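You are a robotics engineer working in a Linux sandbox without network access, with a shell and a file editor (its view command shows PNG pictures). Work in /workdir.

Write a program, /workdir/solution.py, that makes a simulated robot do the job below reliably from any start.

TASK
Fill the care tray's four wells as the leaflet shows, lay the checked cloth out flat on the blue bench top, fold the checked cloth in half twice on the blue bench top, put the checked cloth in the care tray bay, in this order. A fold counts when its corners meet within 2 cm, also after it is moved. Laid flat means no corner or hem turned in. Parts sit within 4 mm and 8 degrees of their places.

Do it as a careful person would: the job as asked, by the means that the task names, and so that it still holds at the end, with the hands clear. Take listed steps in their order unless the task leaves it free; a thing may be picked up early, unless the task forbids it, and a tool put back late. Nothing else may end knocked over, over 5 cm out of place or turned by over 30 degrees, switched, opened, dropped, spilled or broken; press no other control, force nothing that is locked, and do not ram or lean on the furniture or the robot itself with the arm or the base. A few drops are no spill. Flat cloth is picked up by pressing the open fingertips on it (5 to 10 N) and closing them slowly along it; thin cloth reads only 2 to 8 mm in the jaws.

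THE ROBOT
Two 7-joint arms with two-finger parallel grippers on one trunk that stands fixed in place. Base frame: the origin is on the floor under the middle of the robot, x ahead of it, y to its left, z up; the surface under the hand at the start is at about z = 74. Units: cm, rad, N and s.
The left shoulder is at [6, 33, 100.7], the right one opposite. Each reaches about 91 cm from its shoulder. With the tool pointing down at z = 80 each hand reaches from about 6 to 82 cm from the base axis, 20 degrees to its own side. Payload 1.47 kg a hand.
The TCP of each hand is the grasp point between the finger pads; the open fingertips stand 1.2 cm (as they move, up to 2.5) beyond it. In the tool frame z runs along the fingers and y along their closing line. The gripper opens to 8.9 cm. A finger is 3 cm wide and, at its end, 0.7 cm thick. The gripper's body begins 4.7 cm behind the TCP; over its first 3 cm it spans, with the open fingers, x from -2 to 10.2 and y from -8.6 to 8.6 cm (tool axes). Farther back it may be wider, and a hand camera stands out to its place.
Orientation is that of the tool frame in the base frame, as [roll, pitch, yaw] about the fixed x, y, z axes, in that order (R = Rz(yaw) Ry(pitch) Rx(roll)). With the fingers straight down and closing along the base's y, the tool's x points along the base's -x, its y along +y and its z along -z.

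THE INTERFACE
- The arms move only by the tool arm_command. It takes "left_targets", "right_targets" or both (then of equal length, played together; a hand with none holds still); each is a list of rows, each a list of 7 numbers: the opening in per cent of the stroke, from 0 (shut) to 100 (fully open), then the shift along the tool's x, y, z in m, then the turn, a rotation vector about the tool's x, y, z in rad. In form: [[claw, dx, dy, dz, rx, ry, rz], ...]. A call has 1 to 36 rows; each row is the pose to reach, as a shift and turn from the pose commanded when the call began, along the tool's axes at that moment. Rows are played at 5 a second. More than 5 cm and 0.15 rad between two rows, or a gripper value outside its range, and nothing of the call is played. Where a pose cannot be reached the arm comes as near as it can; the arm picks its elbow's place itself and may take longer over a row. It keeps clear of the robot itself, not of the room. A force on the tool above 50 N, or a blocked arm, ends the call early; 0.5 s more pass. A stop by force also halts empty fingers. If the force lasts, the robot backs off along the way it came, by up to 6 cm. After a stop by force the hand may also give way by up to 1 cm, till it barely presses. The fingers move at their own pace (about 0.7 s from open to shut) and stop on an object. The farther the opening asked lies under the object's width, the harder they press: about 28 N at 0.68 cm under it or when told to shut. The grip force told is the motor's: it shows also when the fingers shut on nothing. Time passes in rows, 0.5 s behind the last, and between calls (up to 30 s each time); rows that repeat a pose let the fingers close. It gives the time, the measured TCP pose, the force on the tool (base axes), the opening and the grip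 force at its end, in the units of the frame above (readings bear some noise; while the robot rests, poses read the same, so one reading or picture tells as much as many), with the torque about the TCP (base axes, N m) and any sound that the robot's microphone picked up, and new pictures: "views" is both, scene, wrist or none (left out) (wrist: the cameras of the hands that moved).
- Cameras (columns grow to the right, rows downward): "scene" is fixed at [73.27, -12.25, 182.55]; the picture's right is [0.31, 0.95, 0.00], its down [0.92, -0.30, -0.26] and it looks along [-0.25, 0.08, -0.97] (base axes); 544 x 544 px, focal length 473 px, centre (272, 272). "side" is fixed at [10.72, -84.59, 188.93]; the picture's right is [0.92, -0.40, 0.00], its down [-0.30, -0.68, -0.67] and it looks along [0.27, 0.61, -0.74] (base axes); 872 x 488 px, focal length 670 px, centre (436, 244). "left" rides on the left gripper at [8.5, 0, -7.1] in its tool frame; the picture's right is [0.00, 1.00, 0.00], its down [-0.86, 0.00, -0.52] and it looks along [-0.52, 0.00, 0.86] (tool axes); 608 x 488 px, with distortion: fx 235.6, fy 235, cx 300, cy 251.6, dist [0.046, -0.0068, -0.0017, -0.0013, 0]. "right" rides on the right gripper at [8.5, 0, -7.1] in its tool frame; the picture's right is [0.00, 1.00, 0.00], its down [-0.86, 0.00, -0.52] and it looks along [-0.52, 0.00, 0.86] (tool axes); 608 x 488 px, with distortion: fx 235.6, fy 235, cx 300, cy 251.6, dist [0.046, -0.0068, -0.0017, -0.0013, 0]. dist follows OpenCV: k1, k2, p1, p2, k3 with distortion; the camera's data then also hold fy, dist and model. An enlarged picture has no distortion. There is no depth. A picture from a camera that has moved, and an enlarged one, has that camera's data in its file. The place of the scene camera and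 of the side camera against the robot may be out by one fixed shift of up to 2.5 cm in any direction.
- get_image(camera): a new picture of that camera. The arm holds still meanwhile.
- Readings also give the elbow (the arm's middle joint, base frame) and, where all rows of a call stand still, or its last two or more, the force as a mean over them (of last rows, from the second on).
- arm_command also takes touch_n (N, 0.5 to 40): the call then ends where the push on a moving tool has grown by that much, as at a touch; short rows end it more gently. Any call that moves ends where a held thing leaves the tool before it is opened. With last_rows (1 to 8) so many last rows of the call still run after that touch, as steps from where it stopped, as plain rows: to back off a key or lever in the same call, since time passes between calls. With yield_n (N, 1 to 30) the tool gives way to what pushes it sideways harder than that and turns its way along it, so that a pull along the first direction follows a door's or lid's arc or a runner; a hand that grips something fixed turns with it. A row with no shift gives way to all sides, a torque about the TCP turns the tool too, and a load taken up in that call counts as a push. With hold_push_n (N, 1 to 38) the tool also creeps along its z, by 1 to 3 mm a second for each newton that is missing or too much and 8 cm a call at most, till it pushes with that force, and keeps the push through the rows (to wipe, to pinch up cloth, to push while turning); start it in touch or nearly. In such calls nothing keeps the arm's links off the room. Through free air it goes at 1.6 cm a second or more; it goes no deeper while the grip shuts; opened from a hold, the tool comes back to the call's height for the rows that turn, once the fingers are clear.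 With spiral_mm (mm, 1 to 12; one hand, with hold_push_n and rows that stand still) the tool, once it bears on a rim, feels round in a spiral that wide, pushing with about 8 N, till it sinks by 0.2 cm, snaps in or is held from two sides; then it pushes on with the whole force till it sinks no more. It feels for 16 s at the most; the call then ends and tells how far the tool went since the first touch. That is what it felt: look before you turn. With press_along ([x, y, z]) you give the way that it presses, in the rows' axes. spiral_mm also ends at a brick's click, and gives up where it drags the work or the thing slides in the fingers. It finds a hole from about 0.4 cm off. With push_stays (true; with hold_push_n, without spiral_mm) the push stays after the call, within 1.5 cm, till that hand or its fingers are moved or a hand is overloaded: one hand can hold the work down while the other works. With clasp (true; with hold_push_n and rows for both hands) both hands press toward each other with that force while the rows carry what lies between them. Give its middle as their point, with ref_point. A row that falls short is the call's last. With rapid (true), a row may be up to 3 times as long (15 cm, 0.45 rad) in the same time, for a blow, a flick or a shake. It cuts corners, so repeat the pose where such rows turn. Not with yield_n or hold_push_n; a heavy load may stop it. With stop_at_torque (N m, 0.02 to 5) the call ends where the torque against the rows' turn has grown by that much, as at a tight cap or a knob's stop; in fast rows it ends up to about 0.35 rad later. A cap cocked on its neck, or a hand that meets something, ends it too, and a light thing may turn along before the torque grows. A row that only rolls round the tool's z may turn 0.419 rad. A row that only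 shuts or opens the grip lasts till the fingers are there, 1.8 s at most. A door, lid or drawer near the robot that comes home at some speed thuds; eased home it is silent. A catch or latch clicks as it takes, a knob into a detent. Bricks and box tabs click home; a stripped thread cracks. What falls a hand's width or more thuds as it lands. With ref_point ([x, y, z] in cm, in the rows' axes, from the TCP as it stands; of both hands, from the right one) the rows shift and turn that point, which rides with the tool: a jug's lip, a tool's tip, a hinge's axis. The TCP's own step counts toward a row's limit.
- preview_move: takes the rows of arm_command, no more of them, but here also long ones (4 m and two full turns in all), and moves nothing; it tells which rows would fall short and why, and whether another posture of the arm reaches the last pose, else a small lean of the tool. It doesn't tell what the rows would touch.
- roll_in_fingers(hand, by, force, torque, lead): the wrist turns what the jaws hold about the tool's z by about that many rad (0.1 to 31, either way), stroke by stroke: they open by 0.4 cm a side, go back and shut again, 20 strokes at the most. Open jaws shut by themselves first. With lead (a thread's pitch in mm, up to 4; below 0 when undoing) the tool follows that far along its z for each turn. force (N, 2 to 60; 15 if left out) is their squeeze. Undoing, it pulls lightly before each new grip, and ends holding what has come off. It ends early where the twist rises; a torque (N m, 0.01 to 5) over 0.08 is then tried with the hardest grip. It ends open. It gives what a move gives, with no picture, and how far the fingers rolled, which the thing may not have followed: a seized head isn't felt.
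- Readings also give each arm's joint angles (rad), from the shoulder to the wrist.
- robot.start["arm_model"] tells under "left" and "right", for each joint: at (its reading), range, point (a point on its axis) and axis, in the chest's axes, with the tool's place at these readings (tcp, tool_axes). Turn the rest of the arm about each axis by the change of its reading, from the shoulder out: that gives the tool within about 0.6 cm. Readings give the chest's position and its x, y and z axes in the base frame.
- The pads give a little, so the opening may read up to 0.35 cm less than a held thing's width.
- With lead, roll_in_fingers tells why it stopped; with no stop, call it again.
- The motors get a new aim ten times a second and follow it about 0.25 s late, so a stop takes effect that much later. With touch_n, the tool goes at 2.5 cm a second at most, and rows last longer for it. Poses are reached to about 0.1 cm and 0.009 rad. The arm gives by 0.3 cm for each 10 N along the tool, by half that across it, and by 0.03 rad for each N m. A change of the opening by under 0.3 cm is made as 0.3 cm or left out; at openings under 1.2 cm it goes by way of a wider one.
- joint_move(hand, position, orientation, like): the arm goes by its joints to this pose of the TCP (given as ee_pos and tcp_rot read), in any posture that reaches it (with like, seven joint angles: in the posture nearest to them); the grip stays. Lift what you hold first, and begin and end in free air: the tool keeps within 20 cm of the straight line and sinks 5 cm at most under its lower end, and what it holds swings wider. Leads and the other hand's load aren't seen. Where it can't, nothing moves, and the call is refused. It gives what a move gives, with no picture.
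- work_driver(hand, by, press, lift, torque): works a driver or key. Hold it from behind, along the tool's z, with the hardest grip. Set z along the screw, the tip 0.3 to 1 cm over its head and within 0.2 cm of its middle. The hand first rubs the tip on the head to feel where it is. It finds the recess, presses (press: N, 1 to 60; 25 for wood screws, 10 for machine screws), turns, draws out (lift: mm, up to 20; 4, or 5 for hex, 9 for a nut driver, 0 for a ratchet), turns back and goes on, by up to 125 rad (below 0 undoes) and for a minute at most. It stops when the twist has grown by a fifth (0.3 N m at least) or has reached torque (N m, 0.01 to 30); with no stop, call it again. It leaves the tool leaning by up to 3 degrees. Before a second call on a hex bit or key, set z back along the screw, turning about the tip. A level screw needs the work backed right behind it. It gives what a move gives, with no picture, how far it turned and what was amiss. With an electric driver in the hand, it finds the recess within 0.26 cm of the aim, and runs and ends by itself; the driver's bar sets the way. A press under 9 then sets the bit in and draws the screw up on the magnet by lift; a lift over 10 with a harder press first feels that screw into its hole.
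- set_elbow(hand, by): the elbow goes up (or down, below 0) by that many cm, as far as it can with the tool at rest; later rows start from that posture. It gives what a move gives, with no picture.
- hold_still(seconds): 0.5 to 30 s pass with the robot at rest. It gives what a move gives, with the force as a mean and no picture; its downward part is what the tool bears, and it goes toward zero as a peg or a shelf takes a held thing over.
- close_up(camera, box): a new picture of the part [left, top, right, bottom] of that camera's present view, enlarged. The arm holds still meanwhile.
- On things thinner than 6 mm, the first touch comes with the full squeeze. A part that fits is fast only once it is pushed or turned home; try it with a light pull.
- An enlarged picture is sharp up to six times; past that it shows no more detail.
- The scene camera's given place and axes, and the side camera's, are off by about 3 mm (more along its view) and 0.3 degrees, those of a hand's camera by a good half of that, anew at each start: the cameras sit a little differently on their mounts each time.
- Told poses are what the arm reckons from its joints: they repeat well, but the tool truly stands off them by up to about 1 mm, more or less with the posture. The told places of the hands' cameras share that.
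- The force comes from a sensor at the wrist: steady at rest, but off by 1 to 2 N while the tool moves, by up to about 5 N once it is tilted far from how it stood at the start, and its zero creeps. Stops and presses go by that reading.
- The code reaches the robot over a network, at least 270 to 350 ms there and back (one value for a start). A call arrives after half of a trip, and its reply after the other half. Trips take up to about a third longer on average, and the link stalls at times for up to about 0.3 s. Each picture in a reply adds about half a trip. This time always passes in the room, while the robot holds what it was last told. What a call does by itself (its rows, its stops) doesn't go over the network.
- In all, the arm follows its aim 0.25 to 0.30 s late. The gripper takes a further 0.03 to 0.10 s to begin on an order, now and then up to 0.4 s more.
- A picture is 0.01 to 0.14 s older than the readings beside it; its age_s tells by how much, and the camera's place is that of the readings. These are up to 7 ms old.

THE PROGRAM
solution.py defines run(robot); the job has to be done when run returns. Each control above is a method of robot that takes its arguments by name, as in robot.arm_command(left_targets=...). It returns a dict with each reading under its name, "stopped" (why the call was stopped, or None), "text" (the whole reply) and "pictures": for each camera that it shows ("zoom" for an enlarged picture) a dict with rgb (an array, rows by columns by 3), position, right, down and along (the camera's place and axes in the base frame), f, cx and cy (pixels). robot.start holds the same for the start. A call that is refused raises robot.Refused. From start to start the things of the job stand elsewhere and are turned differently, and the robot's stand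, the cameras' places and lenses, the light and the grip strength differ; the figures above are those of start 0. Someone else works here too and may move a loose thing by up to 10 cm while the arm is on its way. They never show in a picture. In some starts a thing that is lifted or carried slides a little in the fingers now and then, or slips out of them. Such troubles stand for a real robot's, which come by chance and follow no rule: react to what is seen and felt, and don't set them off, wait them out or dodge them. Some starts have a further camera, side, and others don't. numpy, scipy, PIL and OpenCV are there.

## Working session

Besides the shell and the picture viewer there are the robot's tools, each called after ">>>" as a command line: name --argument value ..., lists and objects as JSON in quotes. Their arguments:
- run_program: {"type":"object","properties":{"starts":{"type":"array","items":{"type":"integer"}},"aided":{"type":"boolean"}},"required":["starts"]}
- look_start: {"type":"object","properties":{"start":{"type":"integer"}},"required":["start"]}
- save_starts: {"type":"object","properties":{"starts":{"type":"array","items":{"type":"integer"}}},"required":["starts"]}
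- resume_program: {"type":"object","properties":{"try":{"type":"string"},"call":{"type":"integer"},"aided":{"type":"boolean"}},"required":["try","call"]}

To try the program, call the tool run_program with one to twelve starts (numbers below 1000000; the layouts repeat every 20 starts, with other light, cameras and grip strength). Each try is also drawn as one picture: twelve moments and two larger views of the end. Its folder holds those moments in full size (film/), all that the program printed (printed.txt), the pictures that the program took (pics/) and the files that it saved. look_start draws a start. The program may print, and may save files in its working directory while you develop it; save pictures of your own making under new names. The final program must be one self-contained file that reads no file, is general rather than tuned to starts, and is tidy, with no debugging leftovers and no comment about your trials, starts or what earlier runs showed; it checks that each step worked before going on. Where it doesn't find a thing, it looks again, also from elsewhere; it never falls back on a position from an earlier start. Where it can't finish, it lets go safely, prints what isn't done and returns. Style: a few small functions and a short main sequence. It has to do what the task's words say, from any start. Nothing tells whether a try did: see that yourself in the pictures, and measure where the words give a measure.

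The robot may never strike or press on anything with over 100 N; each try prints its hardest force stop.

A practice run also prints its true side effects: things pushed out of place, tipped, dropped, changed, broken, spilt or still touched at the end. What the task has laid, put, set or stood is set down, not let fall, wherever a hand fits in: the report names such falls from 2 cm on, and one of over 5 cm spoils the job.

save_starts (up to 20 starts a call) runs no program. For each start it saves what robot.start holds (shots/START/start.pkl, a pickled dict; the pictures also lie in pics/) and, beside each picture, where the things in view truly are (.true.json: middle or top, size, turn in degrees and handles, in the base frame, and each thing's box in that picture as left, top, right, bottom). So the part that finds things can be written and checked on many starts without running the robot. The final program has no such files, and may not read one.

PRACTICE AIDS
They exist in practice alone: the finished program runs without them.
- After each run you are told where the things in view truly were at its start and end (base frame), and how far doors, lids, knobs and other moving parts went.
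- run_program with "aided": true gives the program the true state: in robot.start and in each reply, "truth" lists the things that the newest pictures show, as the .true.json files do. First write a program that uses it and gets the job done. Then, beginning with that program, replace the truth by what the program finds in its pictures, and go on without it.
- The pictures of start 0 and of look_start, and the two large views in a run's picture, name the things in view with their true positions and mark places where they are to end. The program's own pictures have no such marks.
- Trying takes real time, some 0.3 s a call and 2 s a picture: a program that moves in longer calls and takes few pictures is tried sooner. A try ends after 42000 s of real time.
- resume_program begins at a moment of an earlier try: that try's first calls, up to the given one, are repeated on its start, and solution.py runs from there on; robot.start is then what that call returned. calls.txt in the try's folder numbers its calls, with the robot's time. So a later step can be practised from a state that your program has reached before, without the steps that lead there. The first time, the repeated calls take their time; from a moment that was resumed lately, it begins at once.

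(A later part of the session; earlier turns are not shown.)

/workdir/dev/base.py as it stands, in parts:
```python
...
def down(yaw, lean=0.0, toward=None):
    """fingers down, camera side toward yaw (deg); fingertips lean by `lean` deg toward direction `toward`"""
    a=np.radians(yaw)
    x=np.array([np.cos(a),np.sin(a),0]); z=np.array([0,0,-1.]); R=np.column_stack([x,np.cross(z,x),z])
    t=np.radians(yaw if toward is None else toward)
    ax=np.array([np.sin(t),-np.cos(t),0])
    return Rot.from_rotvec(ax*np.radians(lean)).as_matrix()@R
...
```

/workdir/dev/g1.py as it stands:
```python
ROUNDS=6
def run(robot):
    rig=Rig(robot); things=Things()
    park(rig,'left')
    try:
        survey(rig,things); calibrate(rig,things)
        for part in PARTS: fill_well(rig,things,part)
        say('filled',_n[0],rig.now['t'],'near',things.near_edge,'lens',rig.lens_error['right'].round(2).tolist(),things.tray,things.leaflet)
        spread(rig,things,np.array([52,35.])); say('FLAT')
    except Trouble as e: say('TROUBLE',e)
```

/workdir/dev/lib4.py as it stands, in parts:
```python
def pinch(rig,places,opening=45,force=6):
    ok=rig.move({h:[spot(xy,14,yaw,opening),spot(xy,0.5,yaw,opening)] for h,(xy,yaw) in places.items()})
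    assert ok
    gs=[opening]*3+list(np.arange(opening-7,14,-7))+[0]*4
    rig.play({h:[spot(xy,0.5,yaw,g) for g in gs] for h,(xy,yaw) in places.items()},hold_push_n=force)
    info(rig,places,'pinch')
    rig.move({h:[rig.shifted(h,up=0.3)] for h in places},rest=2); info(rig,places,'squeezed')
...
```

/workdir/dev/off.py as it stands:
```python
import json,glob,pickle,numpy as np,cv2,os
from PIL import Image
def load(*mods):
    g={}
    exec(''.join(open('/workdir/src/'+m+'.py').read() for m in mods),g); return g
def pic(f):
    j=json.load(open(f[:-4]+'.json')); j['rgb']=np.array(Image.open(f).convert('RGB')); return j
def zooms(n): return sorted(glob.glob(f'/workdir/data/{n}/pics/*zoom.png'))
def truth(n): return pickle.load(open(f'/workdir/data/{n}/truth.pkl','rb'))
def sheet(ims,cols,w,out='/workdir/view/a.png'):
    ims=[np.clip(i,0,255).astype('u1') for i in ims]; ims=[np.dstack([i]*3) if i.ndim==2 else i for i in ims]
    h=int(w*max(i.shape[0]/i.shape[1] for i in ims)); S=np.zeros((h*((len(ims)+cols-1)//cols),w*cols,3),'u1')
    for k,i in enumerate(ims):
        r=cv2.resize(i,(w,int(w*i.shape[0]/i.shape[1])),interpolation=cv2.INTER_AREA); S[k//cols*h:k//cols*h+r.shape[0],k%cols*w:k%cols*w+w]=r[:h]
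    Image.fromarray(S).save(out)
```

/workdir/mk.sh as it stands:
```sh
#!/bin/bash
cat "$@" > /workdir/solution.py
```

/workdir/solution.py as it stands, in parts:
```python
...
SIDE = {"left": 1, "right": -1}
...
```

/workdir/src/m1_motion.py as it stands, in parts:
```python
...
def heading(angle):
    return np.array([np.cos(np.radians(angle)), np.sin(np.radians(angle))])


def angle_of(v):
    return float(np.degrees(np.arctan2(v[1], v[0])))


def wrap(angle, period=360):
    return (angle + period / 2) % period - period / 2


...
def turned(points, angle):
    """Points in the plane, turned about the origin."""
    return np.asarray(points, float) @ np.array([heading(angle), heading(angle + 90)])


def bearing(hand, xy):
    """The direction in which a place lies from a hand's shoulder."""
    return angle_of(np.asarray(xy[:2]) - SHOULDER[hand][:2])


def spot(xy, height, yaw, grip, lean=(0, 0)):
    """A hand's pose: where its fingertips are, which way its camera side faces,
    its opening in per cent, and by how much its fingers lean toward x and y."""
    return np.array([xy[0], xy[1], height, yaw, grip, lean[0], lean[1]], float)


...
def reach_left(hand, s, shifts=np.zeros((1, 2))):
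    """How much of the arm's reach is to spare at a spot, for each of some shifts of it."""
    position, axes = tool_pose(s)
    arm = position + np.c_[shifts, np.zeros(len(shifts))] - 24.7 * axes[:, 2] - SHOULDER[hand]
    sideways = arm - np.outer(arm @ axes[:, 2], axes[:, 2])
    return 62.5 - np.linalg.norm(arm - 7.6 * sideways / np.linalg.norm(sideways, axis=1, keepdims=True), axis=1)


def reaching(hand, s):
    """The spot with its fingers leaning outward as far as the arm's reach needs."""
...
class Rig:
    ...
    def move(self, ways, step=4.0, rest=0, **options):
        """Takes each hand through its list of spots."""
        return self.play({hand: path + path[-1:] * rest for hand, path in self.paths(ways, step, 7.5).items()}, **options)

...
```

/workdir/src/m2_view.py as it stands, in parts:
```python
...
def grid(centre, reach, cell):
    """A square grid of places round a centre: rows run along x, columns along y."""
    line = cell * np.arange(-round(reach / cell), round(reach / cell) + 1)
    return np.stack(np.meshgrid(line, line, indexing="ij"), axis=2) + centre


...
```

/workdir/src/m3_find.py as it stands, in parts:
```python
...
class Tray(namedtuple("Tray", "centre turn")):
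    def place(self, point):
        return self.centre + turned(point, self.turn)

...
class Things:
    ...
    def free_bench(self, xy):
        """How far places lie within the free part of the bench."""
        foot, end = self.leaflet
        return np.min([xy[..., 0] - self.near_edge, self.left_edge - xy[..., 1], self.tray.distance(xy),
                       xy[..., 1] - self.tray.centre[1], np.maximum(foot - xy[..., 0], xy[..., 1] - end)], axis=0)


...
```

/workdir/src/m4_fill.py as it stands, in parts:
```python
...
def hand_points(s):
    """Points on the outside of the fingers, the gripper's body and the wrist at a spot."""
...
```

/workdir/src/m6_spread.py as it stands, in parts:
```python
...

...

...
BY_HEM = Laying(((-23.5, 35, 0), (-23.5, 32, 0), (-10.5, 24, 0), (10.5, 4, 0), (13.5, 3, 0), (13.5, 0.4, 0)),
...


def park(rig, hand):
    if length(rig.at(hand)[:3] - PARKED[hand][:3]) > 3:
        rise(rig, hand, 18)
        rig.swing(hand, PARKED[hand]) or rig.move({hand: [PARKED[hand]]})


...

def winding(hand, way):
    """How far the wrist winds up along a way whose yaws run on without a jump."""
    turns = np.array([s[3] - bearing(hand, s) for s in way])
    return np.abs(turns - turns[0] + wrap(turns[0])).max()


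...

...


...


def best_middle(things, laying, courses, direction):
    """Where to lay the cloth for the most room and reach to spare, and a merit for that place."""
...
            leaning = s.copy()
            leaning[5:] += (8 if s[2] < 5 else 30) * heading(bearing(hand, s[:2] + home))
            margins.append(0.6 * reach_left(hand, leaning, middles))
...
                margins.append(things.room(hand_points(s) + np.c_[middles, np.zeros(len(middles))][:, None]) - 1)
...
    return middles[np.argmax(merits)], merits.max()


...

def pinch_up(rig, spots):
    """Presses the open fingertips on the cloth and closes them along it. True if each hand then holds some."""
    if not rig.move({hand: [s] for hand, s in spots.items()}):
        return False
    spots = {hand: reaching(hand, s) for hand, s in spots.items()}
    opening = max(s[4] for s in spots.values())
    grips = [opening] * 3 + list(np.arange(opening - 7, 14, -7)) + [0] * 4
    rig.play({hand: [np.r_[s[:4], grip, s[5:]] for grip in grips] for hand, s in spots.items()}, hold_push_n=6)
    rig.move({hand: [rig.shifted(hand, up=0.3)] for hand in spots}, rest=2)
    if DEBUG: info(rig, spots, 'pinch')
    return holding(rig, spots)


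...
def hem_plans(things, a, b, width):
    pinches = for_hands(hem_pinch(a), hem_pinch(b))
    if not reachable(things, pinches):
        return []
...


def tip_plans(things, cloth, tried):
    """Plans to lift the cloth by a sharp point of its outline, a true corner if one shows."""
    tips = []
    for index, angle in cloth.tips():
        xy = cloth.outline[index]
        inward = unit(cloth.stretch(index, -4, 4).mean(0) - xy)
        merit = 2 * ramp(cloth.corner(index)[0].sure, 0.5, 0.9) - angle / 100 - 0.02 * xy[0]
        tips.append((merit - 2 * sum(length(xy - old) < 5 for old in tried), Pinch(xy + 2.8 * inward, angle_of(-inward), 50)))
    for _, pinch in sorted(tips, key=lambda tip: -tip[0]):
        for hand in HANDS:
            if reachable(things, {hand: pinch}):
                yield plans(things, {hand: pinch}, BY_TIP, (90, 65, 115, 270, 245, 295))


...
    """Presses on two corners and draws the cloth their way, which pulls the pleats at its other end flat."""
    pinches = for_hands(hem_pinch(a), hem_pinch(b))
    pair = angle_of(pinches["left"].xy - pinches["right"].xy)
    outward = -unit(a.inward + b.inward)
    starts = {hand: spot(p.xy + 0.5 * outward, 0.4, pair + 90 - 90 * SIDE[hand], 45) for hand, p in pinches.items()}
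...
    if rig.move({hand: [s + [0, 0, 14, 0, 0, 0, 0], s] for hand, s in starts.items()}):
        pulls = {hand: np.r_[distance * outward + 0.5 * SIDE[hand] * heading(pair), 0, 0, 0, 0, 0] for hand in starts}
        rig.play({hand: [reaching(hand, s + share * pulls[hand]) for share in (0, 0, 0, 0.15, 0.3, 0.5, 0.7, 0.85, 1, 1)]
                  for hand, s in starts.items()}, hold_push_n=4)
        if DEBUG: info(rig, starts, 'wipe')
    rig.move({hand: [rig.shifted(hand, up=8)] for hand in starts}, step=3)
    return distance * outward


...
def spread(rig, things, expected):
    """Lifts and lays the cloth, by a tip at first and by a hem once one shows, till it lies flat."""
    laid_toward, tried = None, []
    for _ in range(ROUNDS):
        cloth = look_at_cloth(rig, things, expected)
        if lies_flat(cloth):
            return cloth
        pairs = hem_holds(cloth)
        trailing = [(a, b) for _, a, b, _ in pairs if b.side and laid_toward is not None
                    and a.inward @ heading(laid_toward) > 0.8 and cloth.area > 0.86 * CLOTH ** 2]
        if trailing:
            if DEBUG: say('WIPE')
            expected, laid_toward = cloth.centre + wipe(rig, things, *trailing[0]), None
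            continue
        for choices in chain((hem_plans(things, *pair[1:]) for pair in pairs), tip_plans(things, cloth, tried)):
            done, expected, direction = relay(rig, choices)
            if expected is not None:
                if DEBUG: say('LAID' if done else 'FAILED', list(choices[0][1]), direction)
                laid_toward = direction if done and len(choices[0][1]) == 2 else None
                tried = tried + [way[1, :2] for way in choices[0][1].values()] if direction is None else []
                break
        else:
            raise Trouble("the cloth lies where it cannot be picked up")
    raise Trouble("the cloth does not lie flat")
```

View /workdir/view/a.png

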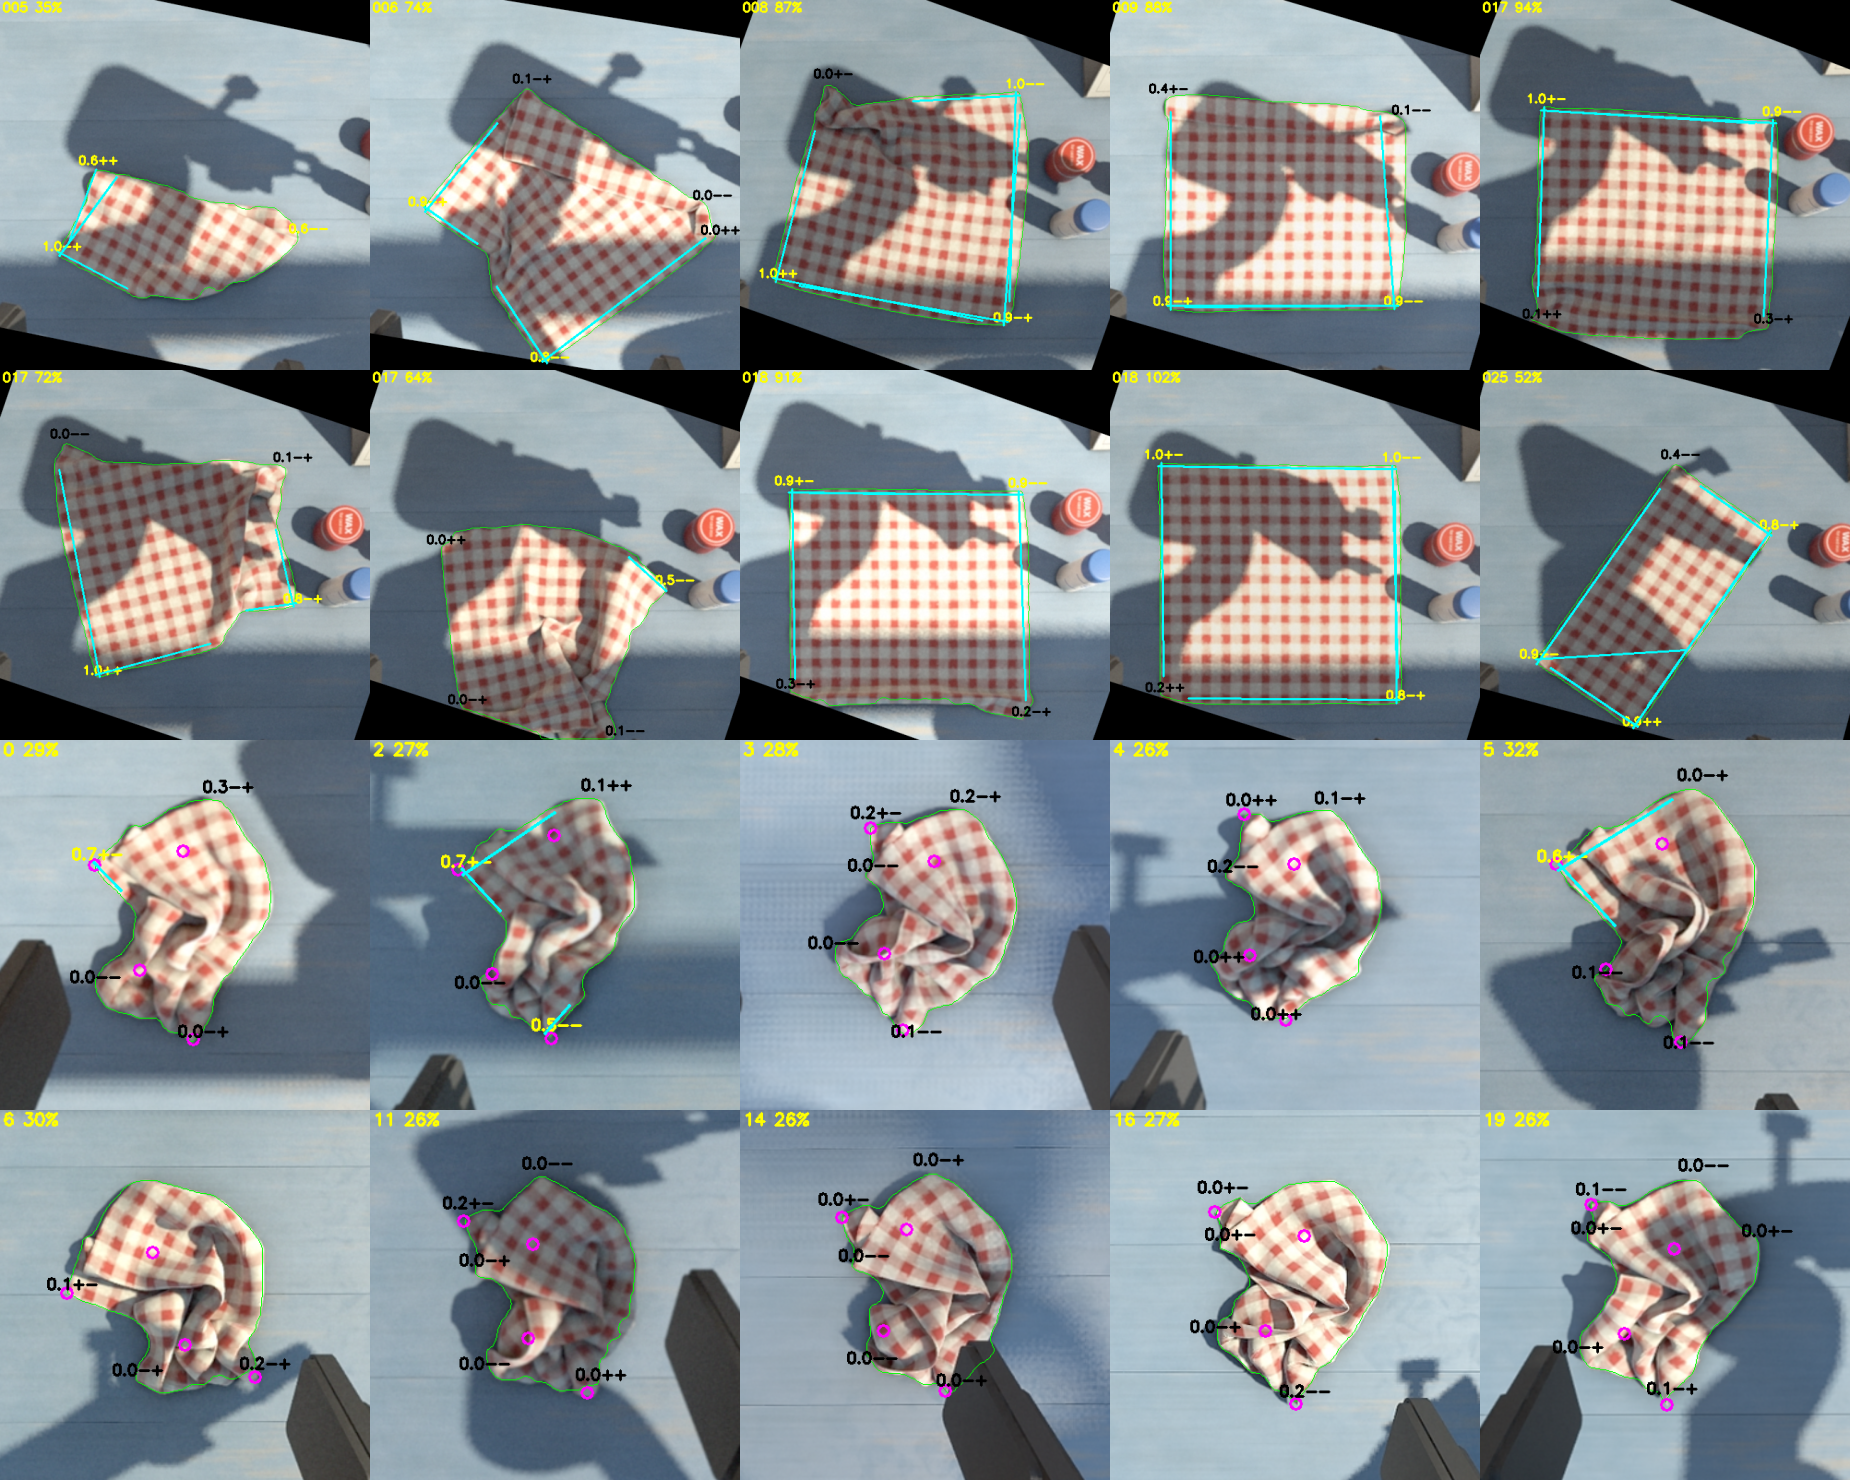

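```bash
cd /workdir; python3 - <<'E'
p='src/m6_spread.py'; s=open(p).read()
a=s.index('def winding'); b=s.index('def pinch_up')
s=s[:a]+'''def winding(hand, way):
    """How far the wrist winds up along a way whose yaws run on without a jump."""
    turns = np.array([s[3] - bearing(hand, s) for s in way])
    return np.abs(turns - turns[0] + wrap(turns[0])).max()


def best_way_round(things, hand, way, liking):
    """The half turn, if any, that gives a hand the most room at its way's first spot and keeps its wrist from its stop."""
    def merit(turn):
        turned_way = way + [0, 0, 0, turn, 0, 0, 0]
        room = things.room(hand_points(reaching(hand, turned_way[0])))
        return min(room - 1, 0, (160 - winding(hand, turned_way)) / 4) - liking * turn / 180 - winding(hand, turned_way) / 1000

    turn = max((0, 180), key=merit)
    return turn, merit(turn)


def home_of(things):
    """The middle of the part of the bench where both hands work best."""
    return np.array([max(48, things.near_edge + 20), max(things.tray.centre[1] + 42, 4)])


def best_middle(things, laying, courses, direction):
    """Where to lay the cloth for the most room and reach to spare, and a merit for that place."""
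    home = home_of(things)
    middles = grid(home, 18, 1).reshape(-1, 2)
    cover = turned([(ahead, way * side) for ahead, side in laying.cover for way in (-1, 1)], direction)
    margins = [things.free_bench(middles[:, None] + cover).min(1) - 1]
    for hand, course in courses.items():
        for s in [*course[1:], *np.linspace(course[-3], course[-1], 4)[1:3]]:
            leaning = s.copy()
            leaning[5:] += (8 if s[2] < 5 else 30) * heading(bearing(hand, s[:2] + home))
            margins.append(0.6 * reach_left(hand, leaning, middles))
            if s[2] < 25:
                margins.append(things.room(hand_points(s) + np.c_[middles, np.zeros(len(middles))][:, None]) - 1)
    merits = np.minimum(np.min(margins, axis=0), 2) - 0.05 * np.linalg.norm(middles - home, axis=1)
    return middles[np.argmax(merits)], merits.max()


def facing_of(pinches):
    """Which way pinches face together, and +1 or -1 if the left hand is then on the left or the right."""
    facing = angle_of(sum(heading(pinch.facing) for pinch in pinches.values()))
    if len(pinches) == 1:
        return facing, 0
    pair = angle_of(pinches["left"].xy - pinches["right"].xy)
    across = 1 if wrap(pair - facing) > 0 else -1
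    return pair - 90 * across, across


def plans(things, pinches, laying, directions, width=0):
    """Plans to pinch the cloth and lay it toward each of some directions, the best first.

    A hand's way leads over the cloth, onto it, up, over to the course, out to the full width and along the course."""
    facing, across = facing_of(pinches)
    span = min(width, np.ptp([pinch.xy @ heading(facing + 90) for pinch in pinches.values()]))
    found = []
    for rank, direction in enumerate(directions):
        ways, merit = {}, -0.15 * rank
        for hand, (xy, own, opening) in pinches.items():
            side = across * SIDE[hand]
            yaw = facing + 90 * side
            way = [spot(xy, height, yaw + wrap(own - facing), grip) for height, grip in ((16, opening), (0.5, opening), (4, 0))]
            way.append(spot(xy, laying.course[0][1], yaw, 0))
            for apart, (ahead, height, lead) in [(span, laying.course[0])] + [(width, point) for point in laying.course]:
                way.append(spot(home_of(things) + turned((ahead, side * apart / 2), direction), height,
                                yaw + wrap(direction - facing), 0, -lead * heading(direction)))
            way = np.array(way)
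            turn, ease = best_way_round(things, hand, way[1:], 0.4 * abs(across) + 9 * (0 < span < 24))
            way[:, 3] += turn
            way[4:, :2] -= home_of(things)
            ways[hand], merit = way, merit + ease
        middle, room = best_middle(things, laying, {hand: way[5:] for hand, way in ways.items()}, direction)
        for way in ways.values():
            way[4:, :2] += middle
        if all(winding(hand, way) < 170 and things.room(hand_points(way[1])) > 0 for hand, way in ways.items()):
            found.append(Plan(merit + room, ways, middle, direction))
    return sorted(found, key=lambda plan: -plan.merit)


'''+s[b:]
a=s.index('# A way to lay'); b=s.index('def park')
s=s[:a]+'''Plan = namedtuple("Plan", "merit ways middle direction")

# A manner of laying held cloth down. The course is that of the fingertips: how far ahead of the laid cloth's
# middle, how high, and how far the wrist leads. The cover is the bench that it takes: how far ahead and to each side.
Laying = namedtuple("Laying", "course cover")
BY_TIP = Laying(((-23, 47, 0), (-23, 45, 0), (22, 3, 0), (24, 0.6, 0)), ((-22, 3), (0, 17), (27, 3)))
BY_HEM = Laying(((-23.5, 35, 0), (-23.5, 32, 0), (-10.5, 24, 0), (10.5, 4, 0), (13.5, 3, 0), (13.5, 0.4, 0)),
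                ((-23, 17), (0, 22), (17, 17)))


'''+s[b:]
s=s.replace('''    return plans(things, pinches, BY_HEM, lambda across: np.array([90, 75, 105, 60, 120]) - 90 * across, width)''','''    return plans(things, pinches, BY_HEM, np.array([90, 75, 105, 60, 120]) - 90 * facing_of(pinches)[1], width)''')
s=s.replace("lambda _: (90, 65, 115, 270, 245, 295))","(90, 65, 115, 270, 245, 295))")
s=s.replace("def wipe(rig, a, b, distance=6):","def wipe(rig, things, a, b, distance=6):").replace("wipe(rig, *trailing[0])","wipe(rig, things, *trailing[0])")
s=s.replace('''    if rig.move({hand: [s + [0, 0, 14''','''    for hand, s in starts.items():
        s[3] += best_way_round(things, hand, np.array([s + np.r_[distance * outward, 0, 0, 0, 0, 0], s]), 0.4)[0]
    if rig.move({hand: [s + [0, 0, 14''')
s=s.replace("0.5 * heading(s[3]), 0, 0, 0, 0, 0] for hand, s in starts.items()}","0.5 * SIDE[hand] * heading(pair), 0, 0, 0, 0, 0] for hand in starts}")
open(p,'w').write(s)
E
sed -i 's/lambda _:(90,65,115,270,245,295)/(90,65,115,270,245,295)/' dev/t_plan.py; python3 dev/t_plan.py | tail -24 | cut -c1-170; ./mk.sh src/m[0-6]*.py dev/dbg.py dev/g1.py; python3 -c "import solution"
```

```text
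53 5 tip 6 1.9 [48. 14.] 90 {'left': [0, 17, 17, 14, 0, 0, 360, 270]}
53 5 hem 0 5 1.6 [45. 14.] 0 {'left': [0, 0, 0, 0, 0, 0, 0, 0, 90, 90], 'right': [0, 0, 0, 0, 0, 0, 0, 0, -90, -90]}
53 5 hem 180 5 1.4 [45. 21.] 180 {'left': [0, 7, 7, 3, 0, 0, 0, 0, 90, 90], 'right': [0, 26, 26, 23, 0, 0, 0, 0, 270, 270]}
53 5 hem 120 5 1.1 [44. 14.] 165 {'left': [0, 11, 11, 8, 0, 0, 0, 0, 30, 75], 'right': [0, 6, 6, 4, 0, 0, 0, 0, 390, 435]}
53 5 hem 60 5 1.6 [45. 14.] 0 {'left': [0, 0, 0, 0, 0, 0, 0, 0, 150, 90], 'right': [30, 0, 0, 0, 0, 0, 0, 0, -30, -90]}
6.447749137878418
53 -10 tip 6 1.8 [47  5] 90 {'left': [0, 26, 26, 24, 0, 0, 360, 270]}
53 -10 hem 0 5 1.6 [47  6] 0 {'left': [0, 0, 0, 0, 0, 0, 0, 0, 90, 90], 'right': [0, 0, 0, 0, 0, 0, 0, 0, -90, -90]}
53 -10 hem 180 5 1.6 [48  6] 180 {'left': [0, 14, 14, 10, 0, 0, 0, 0, 90, 90], 'right': [0, 18, 18, 15, 0, 0, 0, 0, 270, 270]}
53 -10 hem 120 5 1.3 [48  6] 180 {'left': [0, 14, 14, 10, 0, 0, 0, 0, 30, 90], 'right': [0, 18, 18, 15, 0, 0, 0, 0, 390, 450]}
53 -10 hem 60 5 1.3 [47  6] 0 {'left': [0, 0, 0, 0, 0, 0, 0, 0, 330, 270], 'right': [12, 0, 0, 0, 0, 0, 0, 0, -30, -90]}
6.5876145362854
68 10 tip 6 1.9 [53.5 19. ] 90 {'left': [0, 19, 19, 15, 0, 0, 360, 270]}
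68 10 hem 0 5 -0.2 [58.5 13. ] 0 {'left': [7, 0, 0, 0, 0, 0, 0, 0, 90, 90], 'right': [26, 0, 0, 0, 0, 1, 7, 7, -90, -90]}
68 10 hem 180 5 -0.1 [52.5 13. ] 180 {'left': [0, 19, 19, 17, 0, 0, 0, 0, 90, 90], 'right': [0, 32, 32, 29, 0, 0, 0, 0, 270, 270]}
68 10 hem 120 5 -0.4 [52.5 13. ] 180 {'left': [0, 19, 19, 17, 0, 0, 0, 0, 30, 90], 'right': [10, 32, 32, 29, 0, 0, 0, 0, 390, 450]}
68 10 hem 60 NONE
5.120684623718262
73 0 tip 6 1.7 [58.5  9. ] 65 {'left': [0, 21, 21, 18, 0, 0, 360, 245]}
73 0 hem 0 5 -0.5 [62.5  5. ] 0 {'left': [17, 0, 0, 0, 0, 0, 3, 3, 90, 90], 'right': [27, 0, 0, 0, 0, 2, 8, 8, -90, -90]}
73 0 hem 180 5 -0.5 [56.5  4. ] 180 {'left': [0, 29, 29, 26, 0, 0, 0, 0, 90, 90], 'right': [0, 32, 32, 29, 0, 0, 0, 0, 270, 270]}
73 0 hem 120 5 -0.8 [56.5  4. ] 180 {'left': [5, 29, 29, 26, 0, 0, 0, 0, 30, 90], 'right': [0, 32, 32, 29, 0, 0, 0, 0, 390, 450]}
73 0 hem 60 NONE
5.224546194076538
```

>>> run_program --starts '[0,4,8,9,14,18]' --aided true

```text
start 0: the program ran to its end; ended at 542 s after 236 calls; force stops 0; side effects: none; picture: runs/038_start0/film.png
truly, at the start (base frame, cm): flax oil bottle middle [57.7, -36.8, 78.9], turned -12.0 degrees; wax tin middle [56.4, -3.4, 75.7], turned 177.0 degrees; scouring salt jar middle [47.9, -3.6, 77.5], turned -53.0 degrees; pot brush middle [53.1, -12.7, 77.5], turned 180.0 degrees; checked cloth middle [46.1, 40.6, 75.6], its own corners [[41.1, 45.5, 74.1], [33.6, 39.7, 74.9], [54.0, 40.8, 74.1], [52.5, 50.4, 74.1]], 29% lying open; blue bench top top [53.0, 5.0, 74.0], turned -90.0 degrees; care tray bay top [33.5, -28.0, 74.6], turned -90.0 degrees; care tray middle [36.6, -28.0, 75.4], turned -90.0 degrees; leaflet middle [75.8, -27.3, 87.3], turned -89.0 degrees
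truly, at the end (base frame, cm): flax oil bottle middle [46.9, -19.2, 80.3], turned -7.0 degrees; wax tin middle [47.0, -24.7, 77.1], turned 46.0 degrees; scouring salt jar middle [47.1, -30.4, 78.9], turned -45.0 degrees; pot brush middle [47.0, -35.7, 78.9], turned 137.0 degrees; checked cloth middle [47.4, 17.4, 74.9], its own corners [[48.1, 13.8, 74.1], [37.2, 37.9, 74.1], [47.0, 11.4, 74.1], [58.1, -1.7, 74.2]], 56% lying open; blue bench top top [53.0, 5.0, 74.0], turned -90.0 degrees; care tray bay top [33.0, -27.5, 74.6], turned -90.0 degrees; leaflet middle [75.8, -27.3, 87.3], turned -89.0 degrees; care tray middle [36.1, -27.5, 75.4], turned -90.0 degrees
RETRY pot brush 119.2
SPIRAL pot brush
RETRY pot brush 176.7
STANDUP pot brush [ 55.6 -12.9   1.   18.   72.1   0.    0. ]
RETRY pot brush 225.0
STANDUP pot brush [ 42.5  -5.    1.   90.   72.1  -0.  -28. ]
RETRY pot brush 278.1
filled 135 322.3 near 17.599999999999998 lens [0.17, 0.06, -0.0] Tray(centre=array([ 36.13333333, -27.13333333]), turn=0) (np.float64(65.73333333333332), np.float64(-5.133333333333329))
look 142 t=332 area 30 true 0.29 LAID ['left'] 90
look 157 t=374 area 59 true 0.56 FAILED ['right'] None
look 176 t=401 area 59 true 0.57 LAID ['left'] 295
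look 195 t=446 area 58 true 0.56 FAILED ['left'] None
look 210 t=472 area 59 true 0.56 LAID ['left'] 115
look 227 t=523 area 58 true 0.55 FAILED ['left'] None
TROUBLE the cloth does not lie flat

start 4: the program ran to its end; ended at 398 s after 179 calls; force stops 1, the hardest at 55 N; side effects: none; picture: runs/038_start4/film.png
truly, at the start (base frame, cm): flax oil bottle middle [72.5, -37.0, 78.9], turned 89.0 degrees; wax tin middle [75.0, -29.1, 75.7], turned 40.0 degrees; scouring salt jar middle [75.0, -15.7, 77.5], turned -99.0 degrees; pot brush middle [58.3, 4.4, 77.5], turned -80.0 degrees; checked cloth middle [55.7, 42.4, 75.8], its own corners [[52.4, 47.2, 74.1], [45.4, 43.4, 75.5], [62.3, 42.5, 74.1], [67.7, 47.9, 74.4]], 25% lying open; blue bench top top [68.0, 10.0, 74.0], turned -90.0 degrees; care tray bay top [48.5, -23.0, 74.6], turned -90.0 degrees; care tray middle [51.6, -23.0, 75.4], turned -90.0 degrees; leaflet middle [90.9, -20.0, 87.3], turned -90.0 degrees
truly, at the end (base frame, cm): flax oil bottle middle [62.5, -14.8, 80.3], turned 92.0 degrees; wax tin middle [62.5, -20.3, 77.1], turned 77.0 degrees; scouring salt jar middle [62.5, -25.9, 78.9], turned -76.0 degrees; pot brush middle [62.5, -31.1, 78.9], turned -76.0 degrees; checked cloth middle [53.0, 23.9, 75.4], its own corners [[51.9, 24.4, 74.1], [53.4, 44.4, 74.1], [49.6, 16.7, 76.3], [48.4, 6.5, 74.1]], 41% lying open; blue bench top top [68.0, 10.0, 74.0], turned -90.0 degrees; care tray bay top [48.5, -23.0, 74.6], turned -90.0 degrees; care tray middle [51.6, -23.0, 75.4], turned -90.0 degrees
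filled 60 124.8 near 33.2 lens [0.03, 0.0, -0.0] Tray(centre=array([ 51.45714286, -23.        ]), turn=0) (np.float64(81.05714285714286), np.float64(2.0))
look 67 t=134 area 26 true 0.25 LAID ['left'] 90
look 84 t=181 area 28 true 0.27 LAID ['right'] 115
look 113 t=231 area 41 true 0.4 FAILED ['left'] 90
look 128 t=270 area 40 true 0.39 FAILED ['right'] 115
look 149 t=314 area 19 true 0.2 LAID ['right'] 115
look 169 t=361 area 48 true 0.46 FAILED ['left'] 90
TROUBLE the cloth does not lie flat

start 8: the program ran to its end; ended at 489 s after 195 calls; force stops 0; side effects: none; picture: runs/038_start8/film.png
truly, at the start (base frame, cm): flax oil bottle middle [76.1, -24.0, 78.9], turned 114.0 degrees; wax tin middle [75.5, -46.4, 75.7], turned 88.0 degrees; scouring salt jar middle [76.5, -32.6, 77.5], turned 84.0 degrees; pot brush middle [61.5, -3.1, 77.5], turned 11.0 degrees; checked cloth middle [58.5, 41.4, 75.8], its own corners [[53.7, 42.2, 74.1], [49.6, 36.0, 75.1], [64.9, 45.5, 74.1], [60.3, 53.4, 74.1]], 26% lying open; blue bench top top [73.0, 0.0, 74.0], turned -90.0 degrees; care tray bay top [53.5, -33.0, 74.6], turned -90.0 degrees
truly, at the end (base frame, cm): flax oil bottle middle [67.9, -26.1, 80.3], turned 25.0 degrees; wax tin middle [67.8, -31.6, 77.1], turned -4.0 degrees; scouring salt jar middle [67.6, -37.4, 78.9], turned -8.0 degrees; pot brush middle [67.3, -42.5, 78.9], turned 11.0 degrees; checked cloth middle [57.5, 4.1, 74.9], its own corners [[47.3, 26.1, 75.0], [60.0, -0.1, 74.4], [62.2, -17.1, 74.4], [60.3, 3.1, 74.1]], 36% lying open; blue bench top top [73.0, 0.0, 74.0], turned -90.0 degrees; care tray bay top [53.7, -33.9, 74.6], turned -92.0 degrees
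SPIRAL wax tin
RETRY wax tin 92.6
filled 79 186.5 near 38.0 lens [0.22, -0.24, 0.0] Tray(centre=array([ 56.77777778, -34.13333333]), turn=-2) (np.float64(84.3777777777778), np.float64(-14.133333333333333))
look 86 t=196 area 25 true 0.26 LAID ['left'] 65
look 107 t=252 area 38 true 0.39 LAID ['left'] 65
look 123 t=305 area 41 true 0.41 LAID ['right'] 115
look 144 t=351 area 35 true 0.36 LAID ['left'] 90
look 159 t=394 area 36 true 0.36 LAID ['left'] 295
look 178 t=443 area 38 true 0.39 LAID ['right'] 115
TROUBLE the cloth does not lie flat

start 9: the program ran to its end; ended at 404 s after 173 calls; force stops 0; side effects: none; picture: runs/038_start9/film.png
truly, at the start (base frame, cm): flax oil bottle middle [70.5, -28.9, 78.9], turned -106.0 degrees; wax tin middle [72.2, -10.5, 75.7], turned -6.0 degrees; scouring salt jar middle [61.4, -11.1, 77.5], turned -177.0 degrees; pot brush middle [69.2, -43.8, 77.5], turned 105.0 degrees; checked cloth middle [55.7, 36.2, 75.7], its own corners [[48.5, 40.3, 74.1], [44.8, 31.4, 75.0], [59.8, 41.4, 77.7], [57.6, 47.1, 74.1]], 23% lying open; blue bench top top [68.0, 5.0, 74.0], turned -90.0 degrees; care tray bay top [48.5, -28.0, 74.6], turned -90.0 degrees
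truly, at the end (base frame, cm): flax oil bottle middle [62.4, -19.8, 80.3], turned -40.0 degrees; wax tin middle [62.5, -25.2, 77.1], turned 45.0 degrees; scouring salt jar middle [62.5, -30.9, 78.9], turned 41.0 degrees; pot brush middle [62.4, -36.3, 78.9], turned 105.0 degrees; checked cloth middle [55.3, 12.4, 74.1], its own corners [[38.8, -4.4, 74.3], [72.4, -4.0, 74.1], [71.6, 29.4, 74.4], [38.3, 28.2, 74.7]], 100% lying open; blue bench top top [68.0, 5.0, 74.0], turned -90.0 degrees; care tray bay top [48.5, -28.0, 74.6], turned -90.0 degrees
RETRY wax tin 67.7
filled 76 164.1 near 32.8 lens [0.34, 0.05, 0.0] Tray(centre=array([ 51.375, -28.025]), turn=0) (np.float64(77.97500000000001), np.float64(0.9750000000000014))
look 81 t=172 area 24 true 0.23 LAID ['left'] 90
look 99 t=218 area 38 true 0.37 LAID ['right'] 115
look 120 t=269 area 53 true 0.51 LAID ['left', 'right'] 0
look 137 t=321 area 81 true 0.78 LAID ['left', 'right'] 180
look 164 t=378 area 95 true 0.92 WIPE
look 173 t=403 area 101 true 1.0 FLAT

start 14: the program ran to its end; ended at 433 s after 196 calls; force stops 0; side effects: none; picture: runs/038_start14/film.png
truly, at the start (base frame, cm): flax oil bottle middle [65.8, -35.6, 78.9], turned -26.0 degrees; wax tin middle [60.5, -18.3, 75.7], turned -52.0 degrees; scouring salt jar middle [64.8, -49.4, 77.5], turned 51.0 degrees; pot brush middle [66.2, -27.4, 77.5], turned -119.0 degrees; checked cloth middle [49.0, 21.6, 75.9], its own corners [[45.1, 26.1, 74.1], [38.6, 19.4, 75.3], [56.1, 23.6, 74.1], [57.4, 30.6, 74.2]], 24% lying open; blue bench top top [58.0, -5.0, 74.0], turned -90.0 degrees; care tray bay top [38.5, -38.0, 74.6], turned -90.0 degrees
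truly, at the end (base frame, cm): flax oil bottle middle [52.4, -29.7, 80.3], turned 16.0 degrees; wax tin middle [52.5, -35.2, 77.1], turned 138.0 degrees; scouring salt jar middle [52.6, -40.9, 78.9], turned 52.0 degrees; pot brush middle [52.4, -46.2, 78.9], turned -55.0 degrees; checked cloth middle [43.3, 12.0, 75.5], its own corners [[41.0, 2.4, 74.1], [31.0, 30.8, 75.4], [37.9, 6.7, 74.1], [54.8, -2.1, 74.9]], 38% lying open; blue bench top top [58.0, -5.0, 74.0], turned -90.0 degrees; care tray bay top [38.5, -38.0, 74.6], turned -90.0 degrees
RETRY scouring salt jar 84.9
filled 74 149.0 near 23.599999999999998 lens [-0.26, 0.23, 0.0] Tray(centre=array([ 41.625, -38.025]), turn=0) (np.float64(70.725), np.float64(-14.024999999999999))
look 84 t=164 area 25 true 0.24 LAID ['right'] 90
look 106 t=208 area 33 true 0.33 LAID ['right'] 90
look 128 t=255 area 28 true 0.28 LAID ['right'] 90
look 148 t=303 area 40 true 0.4 LAID ['right'] 90
look 169 t=351 area 39 true 0.39 LAID ['left'] 90
look 183 t=394 area 42 true 0.4 LAID ['left'] 115
TROUBLE the cloth does not lie flat

start 18: the program ran to its end; ended at 637 s after 249 calls; force stops 0; side effects: none; picture: runs/038_start18/film.png
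truly, at the start (base frame, cm): flax oil bottle middle [55.9, -57.5, 78.9], turned 161.0 degrees; wax tin middle [53.2, -23.2, 75.7], turned 21.0 degrees; scouring salt jar middle [59.1, -49.4, 77.5], turned -178.0 degrees; pot brush middle [61.5, -9.0, 77.5], turned -175.0 degrees; checked cloth middle [41.7, 27.5, 75.8], its own corners [[38.5, 32.4, 74.1], [30.9, 29.7, 75.2], [48.1, 27.5, 74.9], [52.6, 33.6, 74.1]], 25% lying open; blue bench top top [53.0, -10.0, 74.0], turned -90.0 degrees; care tray bay top [33.5, -43.0, 74.6], turned -90.0 degrees; care tray middle [36.6, -43.0, 75.4], turned -90.0 degrees; leaflet middle [75.7, -46.7, 87.3], turned -90.0 degrees
truly, at the end (base frame, cm): flax oil bottle middle [47.5, -35.0, 80.3], turned 148.0 degrees; wax tin middle [47.6, -40.4, 77.1], turned -21.0 degrees; scouring salt jar middle [47.5, -46.1, 78.9], turned 175.0 degrees; pot brush middle [47.6, -51.4, 78.9], turned -170.0 degrees; checked cloth middle [41.4, 27.4, 75.4], its own corners [[37.2, 32.4, 74.1], [30.0, 30.0, 75.6], [48.9, 27.3, 75.0], [52.6, 33.9, 74.1]], 26% lying open; blue bench top top [53.0, -10.0, 74.0], turned -90.0 degrees; care tray bay top [33.6, -43.1, 74.6], turned -90.0 degrees; leaflet middle [75.7, -46.7, 87.3], turned -90.0 degrees; care tray middle [36.7, -43.1, 75.4], turned -90.0 degrees
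SPIRAL pot brush
RETRY pot brush 142.4
RETRY pot brush 180.4
RETRY pot brush 241.8
RETRY pot brush 304.5
RETRY pot brush 362.4
RETRY pot brush 417.8
RETRY pot brush 469.9
RETRY pot brush 509.3
RETRY pot brush 570.7
RETRY pot brush 615.8
TROUBLE the pot brush is not in its well
```

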